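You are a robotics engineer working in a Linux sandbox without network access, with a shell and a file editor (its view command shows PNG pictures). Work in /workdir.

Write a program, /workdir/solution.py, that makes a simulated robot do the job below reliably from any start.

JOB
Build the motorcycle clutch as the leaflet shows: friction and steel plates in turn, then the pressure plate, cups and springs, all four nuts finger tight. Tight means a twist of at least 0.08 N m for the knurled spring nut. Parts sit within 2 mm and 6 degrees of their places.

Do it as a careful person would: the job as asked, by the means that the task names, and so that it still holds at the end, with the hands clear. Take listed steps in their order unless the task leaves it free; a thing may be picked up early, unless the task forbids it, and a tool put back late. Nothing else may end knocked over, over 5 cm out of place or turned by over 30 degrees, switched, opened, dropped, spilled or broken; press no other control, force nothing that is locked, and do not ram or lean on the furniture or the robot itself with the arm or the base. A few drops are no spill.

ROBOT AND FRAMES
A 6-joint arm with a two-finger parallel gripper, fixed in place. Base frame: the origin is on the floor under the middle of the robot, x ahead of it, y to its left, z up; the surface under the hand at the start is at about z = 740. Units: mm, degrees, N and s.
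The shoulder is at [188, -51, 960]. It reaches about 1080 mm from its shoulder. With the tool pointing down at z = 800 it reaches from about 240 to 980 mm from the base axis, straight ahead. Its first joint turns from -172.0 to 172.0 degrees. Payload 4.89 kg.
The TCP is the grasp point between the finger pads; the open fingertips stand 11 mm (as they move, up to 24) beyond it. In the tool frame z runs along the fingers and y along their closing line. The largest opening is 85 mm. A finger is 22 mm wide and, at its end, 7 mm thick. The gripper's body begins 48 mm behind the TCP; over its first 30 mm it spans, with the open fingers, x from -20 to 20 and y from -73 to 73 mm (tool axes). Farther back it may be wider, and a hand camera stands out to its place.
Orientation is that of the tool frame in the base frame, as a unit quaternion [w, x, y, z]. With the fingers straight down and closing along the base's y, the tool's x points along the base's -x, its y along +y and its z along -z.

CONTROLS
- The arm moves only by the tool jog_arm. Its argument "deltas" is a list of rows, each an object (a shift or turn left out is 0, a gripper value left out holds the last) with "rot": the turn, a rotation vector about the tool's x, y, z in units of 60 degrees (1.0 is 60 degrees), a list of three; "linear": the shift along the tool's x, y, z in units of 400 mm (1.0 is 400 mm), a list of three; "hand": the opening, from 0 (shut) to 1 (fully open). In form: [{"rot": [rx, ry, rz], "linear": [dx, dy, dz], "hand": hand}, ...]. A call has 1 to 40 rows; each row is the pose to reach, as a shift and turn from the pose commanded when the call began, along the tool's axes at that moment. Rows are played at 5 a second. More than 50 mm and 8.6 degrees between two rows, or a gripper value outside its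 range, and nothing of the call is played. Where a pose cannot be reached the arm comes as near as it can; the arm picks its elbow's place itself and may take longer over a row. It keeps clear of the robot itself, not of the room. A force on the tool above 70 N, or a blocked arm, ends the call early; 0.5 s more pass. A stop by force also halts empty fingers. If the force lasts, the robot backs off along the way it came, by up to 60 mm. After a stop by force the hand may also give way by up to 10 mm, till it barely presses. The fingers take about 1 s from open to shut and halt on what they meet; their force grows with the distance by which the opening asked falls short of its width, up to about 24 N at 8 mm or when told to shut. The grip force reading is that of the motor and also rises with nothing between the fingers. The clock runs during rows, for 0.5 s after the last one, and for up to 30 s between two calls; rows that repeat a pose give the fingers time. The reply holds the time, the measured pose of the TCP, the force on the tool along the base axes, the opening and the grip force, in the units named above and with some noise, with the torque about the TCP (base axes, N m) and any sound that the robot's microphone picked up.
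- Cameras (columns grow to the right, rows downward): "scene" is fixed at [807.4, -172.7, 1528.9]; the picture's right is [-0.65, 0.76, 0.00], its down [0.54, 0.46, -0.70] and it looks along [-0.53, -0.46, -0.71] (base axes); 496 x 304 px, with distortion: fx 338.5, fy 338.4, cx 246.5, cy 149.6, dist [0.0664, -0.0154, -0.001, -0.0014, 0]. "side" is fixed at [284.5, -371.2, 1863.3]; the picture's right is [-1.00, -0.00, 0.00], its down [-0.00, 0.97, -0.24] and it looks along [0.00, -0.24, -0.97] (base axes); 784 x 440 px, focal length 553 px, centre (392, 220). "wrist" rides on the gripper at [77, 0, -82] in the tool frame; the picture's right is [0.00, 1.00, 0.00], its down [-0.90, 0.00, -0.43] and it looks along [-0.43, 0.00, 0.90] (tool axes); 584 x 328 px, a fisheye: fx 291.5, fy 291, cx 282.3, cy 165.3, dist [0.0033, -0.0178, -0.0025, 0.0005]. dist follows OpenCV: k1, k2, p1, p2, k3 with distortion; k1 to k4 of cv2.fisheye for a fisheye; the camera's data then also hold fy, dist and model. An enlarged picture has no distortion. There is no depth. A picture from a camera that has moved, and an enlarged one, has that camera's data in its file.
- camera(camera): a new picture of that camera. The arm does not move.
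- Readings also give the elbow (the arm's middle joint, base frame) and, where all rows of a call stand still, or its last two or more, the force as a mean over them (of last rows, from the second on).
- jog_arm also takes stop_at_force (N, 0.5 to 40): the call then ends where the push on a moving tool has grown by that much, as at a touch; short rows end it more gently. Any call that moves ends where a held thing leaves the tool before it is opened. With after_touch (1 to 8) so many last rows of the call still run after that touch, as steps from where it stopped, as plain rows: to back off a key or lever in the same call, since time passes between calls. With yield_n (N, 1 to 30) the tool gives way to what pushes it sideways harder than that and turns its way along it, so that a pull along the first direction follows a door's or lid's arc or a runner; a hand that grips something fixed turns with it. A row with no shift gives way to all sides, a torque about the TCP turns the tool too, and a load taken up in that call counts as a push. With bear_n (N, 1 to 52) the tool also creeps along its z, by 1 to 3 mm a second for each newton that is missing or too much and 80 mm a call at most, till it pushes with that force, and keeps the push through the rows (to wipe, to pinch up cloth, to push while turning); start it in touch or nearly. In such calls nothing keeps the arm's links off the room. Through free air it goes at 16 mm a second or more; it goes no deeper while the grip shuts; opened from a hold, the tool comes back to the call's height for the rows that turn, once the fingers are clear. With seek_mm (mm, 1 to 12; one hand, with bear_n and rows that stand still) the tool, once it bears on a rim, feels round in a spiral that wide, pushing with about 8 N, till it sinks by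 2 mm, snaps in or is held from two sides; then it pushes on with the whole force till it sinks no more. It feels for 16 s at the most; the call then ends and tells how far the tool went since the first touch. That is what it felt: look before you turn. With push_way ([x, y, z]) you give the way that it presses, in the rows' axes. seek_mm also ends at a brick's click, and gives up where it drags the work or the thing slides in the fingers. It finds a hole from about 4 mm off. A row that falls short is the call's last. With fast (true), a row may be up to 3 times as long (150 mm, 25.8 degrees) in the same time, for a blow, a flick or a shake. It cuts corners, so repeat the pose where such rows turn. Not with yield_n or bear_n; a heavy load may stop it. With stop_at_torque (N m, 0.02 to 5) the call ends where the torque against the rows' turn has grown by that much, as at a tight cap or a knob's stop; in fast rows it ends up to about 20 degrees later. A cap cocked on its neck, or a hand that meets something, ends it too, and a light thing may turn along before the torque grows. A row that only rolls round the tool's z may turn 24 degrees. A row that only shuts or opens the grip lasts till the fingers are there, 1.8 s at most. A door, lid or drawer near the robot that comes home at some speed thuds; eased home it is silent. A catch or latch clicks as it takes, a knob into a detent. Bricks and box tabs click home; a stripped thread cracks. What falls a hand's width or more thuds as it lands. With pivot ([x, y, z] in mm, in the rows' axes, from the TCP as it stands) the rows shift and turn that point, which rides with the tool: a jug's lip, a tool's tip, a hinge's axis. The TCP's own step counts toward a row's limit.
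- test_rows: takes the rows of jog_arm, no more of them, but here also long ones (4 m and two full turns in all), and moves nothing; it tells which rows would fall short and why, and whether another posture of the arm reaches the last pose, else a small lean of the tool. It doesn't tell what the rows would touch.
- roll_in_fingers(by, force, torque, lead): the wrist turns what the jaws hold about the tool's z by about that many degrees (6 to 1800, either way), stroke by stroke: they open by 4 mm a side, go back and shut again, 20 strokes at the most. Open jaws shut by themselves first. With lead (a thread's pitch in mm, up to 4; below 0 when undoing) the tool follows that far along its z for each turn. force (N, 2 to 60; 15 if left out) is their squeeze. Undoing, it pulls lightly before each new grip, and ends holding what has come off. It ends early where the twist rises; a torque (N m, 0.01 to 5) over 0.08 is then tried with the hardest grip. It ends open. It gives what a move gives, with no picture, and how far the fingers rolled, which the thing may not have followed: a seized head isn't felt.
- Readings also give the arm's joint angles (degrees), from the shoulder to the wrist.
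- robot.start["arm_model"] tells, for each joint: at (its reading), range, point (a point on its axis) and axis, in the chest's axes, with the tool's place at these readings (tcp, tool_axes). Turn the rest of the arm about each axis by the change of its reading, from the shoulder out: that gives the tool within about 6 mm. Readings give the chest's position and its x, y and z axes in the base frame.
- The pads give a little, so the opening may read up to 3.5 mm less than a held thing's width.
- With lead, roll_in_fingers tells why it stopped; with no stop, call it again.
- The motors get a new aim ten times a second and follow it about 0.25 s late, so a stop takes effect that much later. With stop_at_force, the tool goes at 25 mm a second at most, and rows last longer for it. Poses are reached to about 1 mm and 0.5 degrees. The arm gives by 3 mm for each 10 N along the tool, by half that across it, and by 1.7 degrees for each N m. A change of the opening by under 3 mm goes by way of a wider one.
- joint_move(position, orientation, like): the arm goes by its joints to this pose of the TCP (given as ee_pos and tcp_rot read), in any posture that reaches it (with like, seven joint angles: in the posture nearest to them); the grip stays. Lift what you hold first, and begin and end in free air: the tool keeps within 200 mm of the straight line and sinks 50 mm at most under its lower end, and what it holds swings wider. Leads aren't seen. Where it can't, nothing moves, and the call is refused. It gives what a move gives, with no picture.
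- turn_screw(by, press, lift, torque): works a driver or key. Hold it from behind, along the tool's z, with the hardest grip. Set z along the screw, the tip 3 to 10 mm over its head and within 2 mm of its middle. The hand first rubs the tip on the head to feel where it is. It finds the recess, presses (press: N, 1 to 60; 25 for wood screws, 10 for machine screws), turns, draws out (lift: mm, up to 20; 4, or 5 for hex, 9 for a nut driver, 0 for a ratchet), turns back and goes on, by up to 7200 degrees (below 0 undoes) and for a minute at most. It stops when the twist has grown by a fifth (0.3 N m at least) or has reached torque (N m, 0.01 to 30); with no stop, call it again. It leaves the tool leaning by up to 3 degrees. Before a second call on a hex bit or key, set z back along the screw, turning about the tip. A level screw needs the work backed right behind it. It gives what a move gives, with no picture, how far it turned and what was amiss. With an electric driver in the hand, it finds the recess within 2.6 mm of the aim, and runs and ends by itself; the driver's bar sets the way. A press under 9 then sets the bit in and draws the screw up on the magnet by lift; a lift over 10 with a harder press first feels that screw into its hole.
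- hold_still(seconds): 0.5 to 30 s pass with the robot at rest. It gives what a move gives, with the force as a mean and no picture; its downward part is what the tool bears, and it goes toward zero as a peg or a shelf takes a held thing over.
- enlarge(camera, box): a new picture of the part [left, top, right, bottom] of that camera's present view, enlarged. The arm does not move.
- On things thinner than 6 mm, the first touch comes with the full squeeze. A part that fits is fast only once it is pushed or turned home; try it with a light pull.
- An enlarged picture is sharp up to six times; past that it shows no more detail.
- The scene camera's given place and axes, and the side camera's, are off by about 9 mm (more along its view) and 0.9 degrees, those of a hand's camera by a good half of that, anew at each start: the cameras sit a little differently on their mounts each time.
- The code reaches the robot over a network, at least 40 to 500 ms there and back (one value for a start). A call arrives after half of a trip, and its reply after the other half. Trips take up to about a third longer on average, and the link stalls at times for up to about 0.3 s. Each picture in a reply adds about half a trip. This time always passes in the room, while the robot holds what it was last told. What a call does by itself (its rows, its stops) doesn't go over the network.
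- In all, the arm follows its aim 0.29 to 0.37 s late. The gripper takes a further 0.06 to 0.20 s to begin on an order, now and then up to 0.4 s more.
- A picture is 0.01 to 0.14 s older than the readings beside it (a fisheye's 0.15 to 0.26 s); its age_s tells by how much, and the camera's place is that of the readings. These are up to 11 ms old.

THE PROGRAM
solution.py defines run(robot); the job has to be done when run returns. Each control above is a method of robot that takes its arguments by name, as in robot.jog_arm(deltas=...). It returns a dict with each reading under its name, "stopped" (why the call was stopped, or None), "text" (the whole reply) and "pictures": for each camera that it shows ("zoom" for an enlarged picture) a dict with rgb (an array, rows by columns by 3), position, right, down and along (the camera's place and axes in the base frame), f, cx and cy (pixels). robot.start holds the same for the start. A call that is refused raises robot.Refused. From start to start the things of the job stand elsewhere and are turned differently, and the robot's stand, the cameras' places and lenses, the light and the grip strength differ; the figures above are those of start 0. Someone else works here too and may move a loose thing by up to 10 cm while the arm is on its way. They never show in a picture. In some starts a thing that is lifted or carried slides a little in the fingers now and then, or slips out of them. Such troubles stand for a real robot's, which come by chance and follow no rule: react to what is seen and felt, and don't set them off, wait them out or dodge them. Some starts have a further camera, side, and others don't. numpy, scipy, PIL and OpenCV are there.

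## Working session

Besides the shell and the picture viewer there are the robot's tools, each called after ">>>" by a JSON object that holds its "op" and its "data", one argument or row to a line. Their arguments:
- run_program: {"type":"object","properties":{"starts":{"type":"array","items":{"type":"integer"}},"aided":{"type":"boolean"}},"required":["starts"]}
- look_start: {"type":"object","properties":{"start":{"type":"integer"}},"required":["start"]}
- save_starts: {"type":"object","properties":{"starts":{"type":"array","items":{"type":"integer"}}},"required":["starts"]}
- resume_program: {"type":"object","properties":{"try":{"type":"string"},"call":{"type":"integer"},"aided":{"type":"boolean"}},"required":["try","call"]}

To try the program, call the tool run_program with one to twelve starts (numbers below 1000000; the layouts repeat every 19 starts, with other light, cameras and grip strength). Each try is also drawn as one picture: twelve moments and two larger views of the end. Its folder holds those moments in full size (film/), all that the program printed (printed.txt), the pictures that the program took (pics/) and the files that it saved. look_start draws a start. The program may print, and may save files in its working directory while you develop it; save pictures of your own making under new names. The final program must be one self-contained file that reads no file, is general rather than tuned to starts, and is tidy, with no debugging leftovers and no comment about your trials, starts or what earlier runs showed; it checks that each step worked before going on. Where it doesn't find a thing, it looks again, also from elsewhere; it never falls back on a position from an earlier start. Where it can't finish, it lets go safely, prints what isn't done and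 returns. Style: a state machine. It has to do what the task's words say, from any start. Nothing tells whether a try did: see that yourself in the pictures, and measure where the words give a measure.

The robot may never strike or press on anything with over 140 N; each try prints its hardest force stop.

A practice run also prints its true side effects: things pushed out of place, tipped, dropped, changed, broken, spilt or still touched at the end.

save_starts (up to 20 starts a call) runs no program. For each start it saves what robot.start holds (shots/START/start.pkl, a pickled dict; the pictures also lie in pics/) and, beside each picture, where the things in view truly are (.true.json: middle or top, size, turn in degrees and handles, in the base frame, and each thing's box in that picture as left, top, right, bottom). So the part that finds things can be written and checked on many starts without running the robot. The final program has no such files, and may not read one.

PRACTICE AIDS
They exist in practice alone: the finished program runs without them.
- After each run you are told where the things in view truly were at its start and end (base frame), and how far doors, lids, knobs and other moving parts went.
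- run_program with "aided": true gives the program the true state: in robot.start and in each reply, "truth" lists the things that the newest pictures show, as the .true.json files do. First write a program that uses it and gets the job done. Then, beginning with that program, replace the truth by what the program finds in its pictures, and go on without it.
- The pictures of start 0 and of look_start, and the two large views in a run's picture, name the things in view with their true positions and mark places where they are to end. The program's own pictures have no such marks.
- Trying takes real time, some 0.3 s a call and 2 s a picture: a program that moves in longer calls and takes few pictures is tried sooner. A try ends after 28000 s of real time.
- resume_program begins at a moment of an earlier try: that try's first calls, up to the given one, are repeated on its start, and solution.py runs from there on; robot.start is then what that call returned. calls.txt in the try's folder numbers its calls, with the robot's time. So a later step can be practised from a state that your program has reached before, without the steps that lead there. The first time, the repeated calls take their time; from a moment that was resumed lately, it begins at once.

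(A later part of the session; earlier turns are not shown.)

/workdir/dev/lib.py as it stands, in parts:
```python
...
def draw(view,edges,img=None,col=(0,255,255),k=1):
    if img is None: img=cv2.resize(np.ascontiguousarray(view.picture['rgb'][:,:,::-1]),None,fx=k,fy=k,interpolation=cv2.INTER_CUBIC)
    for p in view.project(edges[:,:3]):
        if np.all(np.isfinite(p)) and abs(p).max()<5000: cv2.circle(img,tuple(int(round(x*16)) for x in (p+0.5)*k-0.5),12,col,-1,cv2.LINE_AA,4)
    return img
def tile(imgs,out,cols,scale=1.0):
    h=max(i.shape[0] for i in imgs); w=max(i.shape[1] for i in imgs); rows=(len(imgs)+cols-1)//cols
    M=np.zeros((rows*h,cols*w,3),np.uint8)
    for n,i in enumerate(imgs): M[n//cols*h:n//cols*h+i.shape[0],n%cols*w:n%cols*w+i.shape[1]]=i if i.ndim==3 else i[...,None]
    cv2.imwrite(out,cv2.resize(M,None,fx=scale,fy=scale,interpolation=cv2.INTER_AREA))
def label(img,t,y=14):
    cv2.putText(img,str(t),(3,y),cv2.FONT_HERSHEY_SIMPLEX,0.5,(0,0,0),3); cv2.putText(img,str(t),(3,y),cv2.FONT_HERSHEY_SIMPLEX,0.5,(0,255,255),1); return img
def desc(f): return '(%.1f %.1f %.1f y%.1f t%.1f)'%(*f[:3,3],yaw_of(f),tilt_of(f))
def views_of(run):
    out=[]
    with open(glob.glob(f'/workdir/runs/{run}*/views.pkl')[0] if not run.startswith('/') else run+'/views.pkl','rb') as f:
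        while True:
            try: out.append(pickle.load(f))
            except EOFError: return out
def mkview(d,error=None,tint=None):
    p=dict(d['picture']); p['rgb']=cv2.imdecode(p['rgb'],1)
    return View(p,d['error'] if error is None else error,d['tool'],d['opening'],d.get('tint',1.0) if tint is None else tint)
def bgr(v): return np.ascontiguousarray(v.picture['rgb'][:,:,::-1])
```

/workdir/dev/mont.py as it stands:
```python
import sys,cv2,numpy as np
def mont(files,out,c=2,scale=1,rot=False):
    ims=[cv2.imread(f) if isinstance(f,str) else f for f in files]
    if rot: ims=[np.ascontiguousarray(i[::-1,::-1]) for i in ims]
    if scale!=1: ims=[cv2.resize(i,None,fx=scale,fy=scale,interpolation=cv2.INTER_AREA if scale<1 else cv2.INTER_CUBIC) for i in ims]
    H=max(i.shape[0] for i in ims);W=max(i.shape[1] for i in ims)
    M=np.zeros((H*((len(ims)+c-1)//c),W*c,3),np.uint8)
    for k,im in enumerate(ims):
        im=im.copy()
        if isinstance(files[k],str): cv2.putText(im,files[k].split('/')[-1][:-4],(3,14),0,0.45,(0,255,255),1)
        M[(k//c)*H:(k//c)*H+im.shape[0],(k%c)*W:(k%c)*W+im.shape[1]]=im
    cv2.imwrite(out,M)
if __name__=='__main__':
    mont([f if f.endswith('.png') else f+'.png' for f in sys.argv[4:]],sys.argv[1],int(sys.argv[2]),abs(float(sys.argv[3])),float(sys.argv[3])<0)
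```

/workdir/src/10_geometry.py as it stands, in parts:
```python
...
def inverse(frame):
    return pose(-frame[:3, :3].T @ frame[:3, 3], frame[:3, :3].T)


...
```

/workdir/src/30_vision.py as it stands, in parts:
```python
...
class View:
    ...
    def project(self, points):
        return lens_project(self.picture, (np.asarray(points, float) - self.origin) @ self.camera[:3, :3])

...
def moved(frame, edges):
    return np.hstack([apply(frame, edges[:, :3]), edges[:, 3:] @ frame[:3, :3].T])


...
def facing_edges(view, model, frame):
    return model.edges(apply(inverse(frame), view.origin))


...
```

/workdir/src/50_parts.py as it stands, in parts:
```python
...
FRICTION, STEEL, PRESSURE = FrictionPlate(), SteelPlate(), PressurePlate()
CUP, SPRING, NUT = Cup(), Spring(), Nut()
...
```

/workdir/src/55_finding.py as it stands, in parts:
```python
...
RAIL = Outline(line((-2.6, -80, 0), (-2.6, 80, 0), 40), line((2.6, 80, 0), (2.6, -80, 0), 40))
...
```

>>> {"op": "run_program", "data": {
  "starts": [13,16,5],
  "aided": true
}}

```text
start 13: the program ran to its end; ended at 391 s after 202 calls; force stops 0; side effects: cl cup0 is still touched; picture: runs/011_start13/film.png
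truly, at the start (base frame, mm): friction plate middle [617.0, -128.0, 755.0], turned -135.0 degrees; steel clutch plate middle [348.0, -397.0, 754.0], turned -132.0 degrees; friction plate middle [737.0, -249.0, 755.0], turned -139.0 degrees; steel clutch plate middle [468.0, -517.0, 754.0], turned -137.0 degrees; friction plate middle [741.0, 19.0, 753.0], turned -136.0 degrees; steel clutch plate middle [234.0, -510.0, 754.0], turned -136.0 degrees; friction plate middle [857.0, -128.0, 755.0], turned -138.0 degrees; pressure plate middle [349.0, -638.0, 764.0], turned -161.0 degrees; spring cup middle [510.0, -343.0, 750.0], turned 120.0 degrees; clutch spring middle [443.0, -216.0, 755.0], turned -137.0 degrees; spring cup middle [458.0, -316.0, 750.0], turned -128.0 degrees; clutch spring middle [516.0, -262.0, 755.0], turned 174.0 degrees; spring cup middle [522.0, -183.0, 750.0], turned 43.0 degrees; clutch spring middle [356.0, -262.0, 755.0], turned -56.0 degrees; spring cup middle [665.0, -464.0, 750.0], turned -71.0 degrees; clutch spring middle [470.0, -156.0, 755.0], turned -10.0 degrees
truly, at the end (base frame, mm): friction plate middle [598.0, -379.0, 780.0], turned -135.0 degrees; steel clutch plate middle [597.0, -377.0, 784.0], turned -135.0 degrees; friction plate middle [598.0, -378.0, 774.0], turned -135.0 degrees; steel clutch plate middle [598.0, -378.0, 777.0], turned -135.0 degrees; friction plate middle [598.0, -378.0, 793.0], turned -180.0 degrees; steel clutch plate middle [598.0, -378.0, 790.0], turned -135.0 degrees; friction plate middle [598.0, -378.0, 787.0], turned -135.0 degrees; pressure plate middle [598.0, -378.0, 806.0], turned -135.0 degrees; spring cup middle [566.0, -378.0, 807.0], turned 120.0 degrees; clutch spring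 middle [443.0, -216.0, 755.0], turned -137.0 degrees; spring cup middle [458.0, -316.0, 750.0], turned -128.0 degrees; clutch spring middle [516.0, -262.0, 755.0], turned 174.0 degrees; spring cup middle [522.0, -183.0, 750.0], turned 43.0 degrees; clutch spring middle [356.0, -262.0, 755.0], turned -56.0 degrees; spring cup middle [665.0, -464.0, 750.0], turned -71.0 degrees; clutch spring middle [470.0, -156.0, 755.0], turned -10.0 degrees
[c82 t169] inspect #3 steel plate (-190.5 162.8 12.8 y-42.0 t0.1)
[c84 t173] pick lean 0 sq 1 open 28.4 sink 5.5
    fit pick v25 d [0.67 0.14 0.76] [-0.4 -0.   0. ] a0.83
[c89 t185] carry 
    fit see_held v26 d [ 0.02 -0.27  0.13] [-0.1  0.   0.1] a0.94
[c93 t191] insert 
short 0.5
[c99 t201] check 
    fit check v27 d [-0.17  0.62  0.27] [-0.  -0.2 -0.2] a0.62
[c102 t204] inspect #4 friction plate (358.9 -6.8 12.9 y-3.0 t0.1)
[c104 t208] pick lean 0 sq 1 open 31.7 sink 5.5
    fit pick v29 d [ 0.09  0.08 -0.57] [ 0.1 -0.2 -0. ] a0.89
[c110 t221] carry 
    fit see_held v30 d [-0.47  0.21  0.17] [-0.1  0.2  0.4] a0.93
[c114 t228] insert 
short -0.4
[c117 t234] check 
    fit check v31 d [ 0.19 -0.38  0.15] [ 0.2 -0.3  0.2] a0.89
[c120 t237] inspect #5 steel plate (-350.8 163.8 12.5 y-45.5 t0.1)
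[c122 t241] pick lean 0 sq 1 open 28.4 sink 5.5
    fit pick v33 d [0.26 0.14 0.43] [-0.3 -0.  -0. ] a0.94
[c127 t252] carry 
    fit see_held v34 d [-0.36 -0.76  2.6 ] [ 3.9 -0.4  0.5] a0.90
[c131 t259] insert 
short -0.2
[c137 t269] check 
    fit check v35 d [-0.18  0.04  0.73] [ 0.1 -0.1  0.1] a0.94
[c140 t272] inspect #6 friction plate (381.8 180.0 9.7 y-46.2 t5.1)
[c142 t276] pick lean 6 sq 1 open 31.7 sink 5.5
    fit pick v37 d [ 0.01  0.07 -0.43] [0.1 0.1 0. ] a0.88
pick: the fingers met something on the way to the friction plate
[c146 t286] recover 
[c147 t287] inspect #6 friction plate (382.0 179.7 10.7 y-46.2 t5.8)
[c150 t291] pick lean 6 sq 1 open 31.7 sink 4.0
    fit pick v39 d [-0.03 -0.03 -0.08] [-0.2  0.1 -0. ] a0.88
[c157 t305] carry 
    fit see_held v40 d [0.68 0.08 0.34] [-0.1  0.1 -0.5] a0.91
[c161 t313] insert 
short -0.2
[c164 t319] check 
    fit check v41 d [ 0.39 -0.06  0.42] [ 0.2 -0.3  0.2] a0.90
[c167 t322] inspect #7 pressure plate (-359.7 -8.6 13.6 y-26.4 t0.2)
[c169 t326] pick lean 0 sq 1 open 30.7 sink 4.5
    fit pick v43 d [-0.24  0.03 -0.57] [-0.4  0.1  0.1] a0.90
[c174 t339] carry 
    fit see_held v44 d [-0.02  0.07  0.31] [-0.1  0.4  0.1] a0.97
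[c178 t346] insert 
short 0.0
[c181 t353] check 
    fit check v45 d [0.16 0.07 0.51] [ 0.1 -0.  -0.2] a0.99
[c184 t356] inspect #8 cup (-37.0 86.9 0.0 y-45.0 t0.1)
[c186 t359] pick lean 0 sq 1 open 38.0 sink 4.0
    fit pick v47 d [ 0.05  0.21 -0.34] [-0.2 -0.  -0. ] a0.91
[c192 t374] carry 
    fit see_held v48 d [-0.37  0.06  0.26] [-0.2  0.  -0. ] a0.74
[c196 t379] insert 
short 12.3
insert: the cup stops 12 mm short of its place
[c202 t391] recover 
END t391 seated 8 troubles 2

start 16: the program ran to its end; ended at 203 s after 106 calls; force stops 0; side effects: none; picture: runs/011_start16/film.png
truly, at the start (base frame, mm): friction plate middle [477.0, 545.0, 755.0], turned -90.0 degrees; steel clutch plate middle [477.0, 165.0, 754.0], turned -87.0 degrees; friction plate middle [647.0, 545.0, 755.0], turned -94.0 degrees; steel clutch plate middle [647.0, 165.0, 754.0], turned -92.0 degrees; friction plate middle [477.0, 735.0, 755.0], turned -87.0 degrees; steel clutch plate middle [476.0, 11.0, 754.0], turned -88.0 degrees; friction plate middle [647.0, 715.0, 755.0], turned -93.0 degrees; pressure plate middle [725.0, 94.0, 760.0], turned 163.0 degrees; spring cup middle [435.0, 338.0, 750.0], turned 22.0 degrees; clutch spring middle [724.0, 409.0, 755.0], turned -63.0 degrees; spring cup middle [443.0, 416.0, 750.0], turned 88.0 degrees; clutch spring middle [757.0, 319.0, 755.0], turned -87.0 degrees; spring cup middle [547.0, 334.0, 750.0], turned -171.0 degrees; clutch spring middle [715.0, 447.0, 755.0], turned 7.0 degrees; spring cup middle [473.0, 285.0, 750.0], turned -87.0 degrees; clutch spring middle [544.0, 280.0, 755.0], turned -165.0 degrees
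truly, at the end (base frame, mm): friction plate middle [639.0, 355.0, 780.0], turned -90.0 degrees; steel clutch plate middle [640.0, 355.0, 777.0], turned -91.0 degrees; friction plate middle [640.0, 355.0, 774.0], turned -90.0 degrees; steel clutch plate middle [635.0, 180.0, 754.0], turned -91.0 degrees; friction plate middle [477.0, 735.0, 755.0], turned -87.0 degrees; steel clutch plate middle [476.0, 11.0, 754.0], turned -88.0 degrees; friction plate middle [647.0, 715.0, 755.0], turned -93.0 degrees; pressure plate middle [477.0, 165.0, 764.0], turned -177.0 degrees; spring cup middle [435.0, 338.0, 750.0], turned 22.0 degrees; clutch spring middle [724.0, 409.0, 755.0], turned -63.0 degrees; spring cup middle [443.0, 416.0, 750.0], turned 88.0 degrees; clutch spring middle [757.0, 319.0, 755.0], turned -87.0 degrees; spring cup middle [547.0, 334.0, 750.0], turned -171.0 degrees; clutch spring middle [715.0, 447.0, 755.0], turned 7.0 degrees; spring cup middle [473.0, 285.0, 750.0], turned -87.0 degrees; clutch spring middle [544.0, 280.0, 755.0], turned -165.0 degrees
  1.09] [0.2 0.7 0.1] a0.89
[c16 t29] survey 
[c28 t48] choose fri[190, -6] ste[-190, -8] cup[-21, 93] spr[-76, 94] spr[-37, -117] spr[92, -74] spr[54, -84] nut[-27, 151] nut[47, 152] fri[359, -5] fri[188, 163] fri[378, 165] ste[-191, 162] cup[-71, 167] cup[-18, 205] cup[60, 197] nut[-143, 259] nut[-21, 251] cup[98, 282] ste[-346, 163] pre[-261, -86]
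[c28 t48] inspect #0 friction plate (189.8 -6.3 11.8 y-49.0 t0.5)
[c30 t70] pick lean 0 sq 1 open 31.7 sink 5.5
    fit pick v14 d [-0.13 -0.04 -0.8 ] [ 0.3 -0.3 -0. ] a0.93
[c36 t85] carry 
    fit see_held v15 d [ 0.68 -0.47  0.09] [0.1 0.2 0.3] a0.89
[c40 t90] insert 
short -0.4
[c42 t95] check 
    fit check v16 d [ 0.02 -0.   -0.43] [ 0.2 -0.2  0.1] a0.70
[c45 t98] inspect #1 steel plate (-190.9 161.6 12.6 y-86.9 t0.3)
[c47 t100] pick lean 0 sq 1 open 28.4 sink 5.5
    fit pick v18 d [-0.01  0.29  0.29] [-0.6 -0.1  0. ] a0.93
[c52 t112] carry 
    fit see_held v19 d [-0.25 -0.18 -0.12] [-0.3 -0.4  0.3] a0.91
[c56 t118] insert 
short 0.0
[c61 t126] check 
    fit check v20 d [0.1  0.54 0.37] [ 0.1 -0.2 -0.3] a0.57
[c64 t129] inspect #2 friction plate (187.5 163.1 13.3 y-90.0 t0.1)
[c66 t132] pick lean 0 sq 1 open 31.7 sink 5.5
    fit pick v22 d [-0.22  0.02 -0.66] [ 0.2 -0.  -0. ] a0.93
[c71 t143] carry 
    fit see_held v23 d [ 0.46 -0.34 -0.03] [ 0.   0.2 -0. ] a0.88
[c75 t150] insert 
short -0.8
[c77 t154] check 
    fit check v24 d [-0.88 -0.44 -0.08] [ 0.3 -0.2 -0. ] a0.82
[c80 t157] inspect #3 pressure plate (-259.8 -84.7 9.2 y-17.9 t6.7)
[c82 t160] pick lean 8 sq 1 open 30.7 sink 4.5
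    fit pick v26 d [-0.11  0.   -0.25] [0.1 0.4 0. ] a0.97
[c87 t171] carry 
    fit see_held v27 d [0.42 0.15 0.37] [-0.   0.2  0.3] a0.98
[c91 t178] set_aside 
[c94 t183] inspect #3 steel plate (-189.5 -7.9 12.8 y-47.0 t0.3)
[c97 t187] pick lean 0 sq 1 open 28.4 sink 5.5
    fit pick v29 d [0.   0.23 0.46] [-0.4 -0.1  0. ] a0.88
[c103 t199] carry 
carry: time_s: 203.1
ee_pos: [591.8, 166.8, 846.3]
tcp_rot: [-0.005, -0.693, 0.721, -0.004]
contact_force: [0.9, -0.5, -0.8]
ft_torque: [0.02, 0.06, -0.03]
grip_width: 0.1
grip_force: 34.3
joint angles: [3.8, 21.4, 0.0, 111.5, 132.7, 90.6, -84.0]
elbow: [212.1, 16.6, 1356.1]
joints allow a turn about the tool's z of: [260.0, -90.0]
chest position: [0.2, 0.1, 960.0]
chest axes: [[1.0, 0.0, -0.0002], [0.0, 1.0, 0.0], [0.0002, 0.0, 1.0]]
stopped in row 1: the held thing left the tool; the commanded pose is now the measured one
[c106 t203] recover 
END t203 seated 3 troubles 2

start 5: the program ran to its end; ended at 452 s after 182 calls; force stops 0; side effects: none; picture: runs/011_start5/film.png
truly, at the start (base frame, mm): friction plate middle [545.0, -577.0, 755.0], turned 180.0 degrees; steel clutch plate middle [165.0, -577.0, 754.0], turned -177.0 degrees; friction plate middle [545.0, -747.0, 755.0], turned 176.0 degrees; steel clutch plate middle [165.0, -748.0, 754.0], turned 179.0 degrees; friction plate middle [741.0, -571.0, 755.0], turned -176.0 degrees; steel clutch plate middle [4.0, -573.0, 754.0], turned -179.0 degrees; friction plate middle [715.0, -747.0, 755.0], turned 177.0 degrees; pressure plate middle [93.0, -722.0, 766.0], turned -90.0 degrees; spring cup middle [386.0, -630.0, 750.0], turned -120.0 degrees; clutch spring middle [428.0, -622.0, 755.0], turned -4.0 degrees; spring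 cup middle [383.0, -565.0, 750.0], turned -41.0 degrees; clutch spring middle [298.0, -593.0, 755.0], turned 179.0 degrees; spring cup middle [377.0, -842.0, 750.0], turned 147.0 degrees; clutch spring middle [106.0, -477.0, 755.0], turned -50.0 degrees; spring cup middle [440.0, -480.0, 750.0], turned 91.0 degrees; clutch spring middle [285.0, -522.0, 755.0], turned 110.0 degrees
truly, at the end (base frame, mm): friction plate middle [355.0, -741.0, 778.0], turned -180.0 degrees; steel clutch plate middle [165.0, -577.0, 754.0], turned -177.0 degrees; friction plate middle [355.0, -740.0, 774.0], turned -180.0 degrees; steel clutch plate middle [165.0, -748.0, 754.0], turned 179.0 degrees; friction plate middle [355.0, -740.0, 786.0], turned -180.0 degrees; steel clutch plate middle [4.0, -573.0, 754.0], turned -179.0 degrees; friction plate middle [355.0, -740.0, 782.0], turned -180.0 degrees; pressure plate middle [93.0, -722.0, 766.0], turned -90.0 degrees; spring cup middle [386.0, -630.0, 750.0], turned -120.0 degrees; clutch spring middle [428.0, -622.0, 755.0], turned -4.0 degrees; spring cup middle [383.0, -565.0, 750.0], turned -41.0 degrees; clutch spring middle [298.0, -593.0, 755.0], turned 179.0 degrees; spring cup middle [377.0, -842.0, 750.0], turned 147.0 degrees; clutch spring middle [106.0, -477.0, 755.0], turned -50.0 degrees; spring cup middle [440.0, -480.0, 750.0], turned 91.0 degrees; clutch spring middle [285.0, -522.0, 755.0], turned 110.0 degrees
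261, 18] ste[-351, 167] spr[-249, 262]
[c162 t384] search 
[c164 t390] choose ste[-190, -8] cup[31, 110] spr[72, 118] cup[22, -102] nut[79, 218] ste[-190, 162] cup[28, 175] nut[231, 259] cup[85, 260] nut[-129, 266] spr[-57, 147] spr[-70, 218] nut[-21, 106] pre[-261, 17] ste[-351, 167] spr[-249, 262]
[c164 t390] search 
[c166 t398] choose ste[-190, -8] cup[31, 110] spr[72, 118] cup[22, -102] nut[79, 218] ste[-190, 162] cup[28, 175] nut[232, 259] cup[85, 260] nut[-129, 266] spr[-57, 147] spr[-70, 218] nut[-21, 106] pre[-261, 17] ste[-351, 167] spr[-249, 262]
[c166 t398] search 
[c168 t405] choose ste[-190, -8] cup[31, 110] spr[72, 118] cup[22, -102] nut[79, 218] ste[-190, 162] cup[28, 175] nut[232, 259] cup[85, 260] nut[-129, 266] spr[-57, 147] spr[-70, 218] nut[-21, 106] pre[-261, 17] ste[-351, 167] spr[-250, 263]
[c168 t405] search 
[c170 t413] choose ste[-190, -8] cup[31, 110] spr[72, 118] cup[22, -102] nut[79, 218] ste[-190, 162] cup[28, 175] nut[232, 259] cup[85, 260] nut[-129, 266] spr[-57, 147] spr[-70, 218] nut[-21, 106] pre[-261, 17] ste[-351, 167] spr[-250, 263]
[c170 t413] search 
[c172 t420] choose ste[-190, -8] cup[31, 110] spr[72, 118] cup[22, -102] nut[79, 218] ste[-190, 162] cup[28, 175] nut[232, 259] cup[85, 260] nut[-129, 266] spr[-57, 147] spr[-70, 218] nut[-21, 106] pre[-262, 17] ste[-351, 167] spr[-250, 263]
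[c172 t420] search 
[c174 t427] choose ste[-190, -8] cup[31, 110] spr[73, 117] cup[22, -102] nut[79, 218] ste[-190, 162] cup[28, 175] nut[232, 259] cup[85, 260] nut[-129, 266] spr[-57, 147] spr[-70, 218] nut[-21, 106] pre[-262, 17] ste[-351, 167] spr[-250, 263]
[c174 t427] search 
[c176 t432] choose ste[-190, -8] cup[31, 110] spr[73, 117] cup[22, -102] nut[79, 218] ste[-190, 163] cup[28, 175] nut[232, 259] cup[85, 260] nut[-129, 266] spr[-57, 146] spr[-71, 218] nut[-21, 106] pre[-261, 18] ste[-351, 167] spr[-250, 263]
[c176 t432] search 
[c178 t438] choose ste[-190, -8] cup[31, 110] spr[73, 117] cup[22, -102] nut[79, 218] ste[-190, 163] cup[28, 175] nut[232, 259] cup[85, 260] nut[-129, 266] spr[-57, 146] spr[-71, 218] nut[-21, 106] pre[-261, 18] ste[-351, 167] spr[-250, 263]
[c178 t438] search 
[c180 t445] choose ste[-190, -8] cup[31, 110] spr[73, 117] cup[22, -102] nut[79, 218] ste[-190, 163] cup[28, 175] nut[232, 259] cup[85, 260] nut[-129, 266] spr[-57, 146] spr[-71, 218] nut[-21, 106] pre[-261, 18] ste[-351, 167] spr[-250, 263]
[c180 t445] search 
no friction plate is to be found
[c180 t445] retreat 
END t452 seated 0 troubles 4
```

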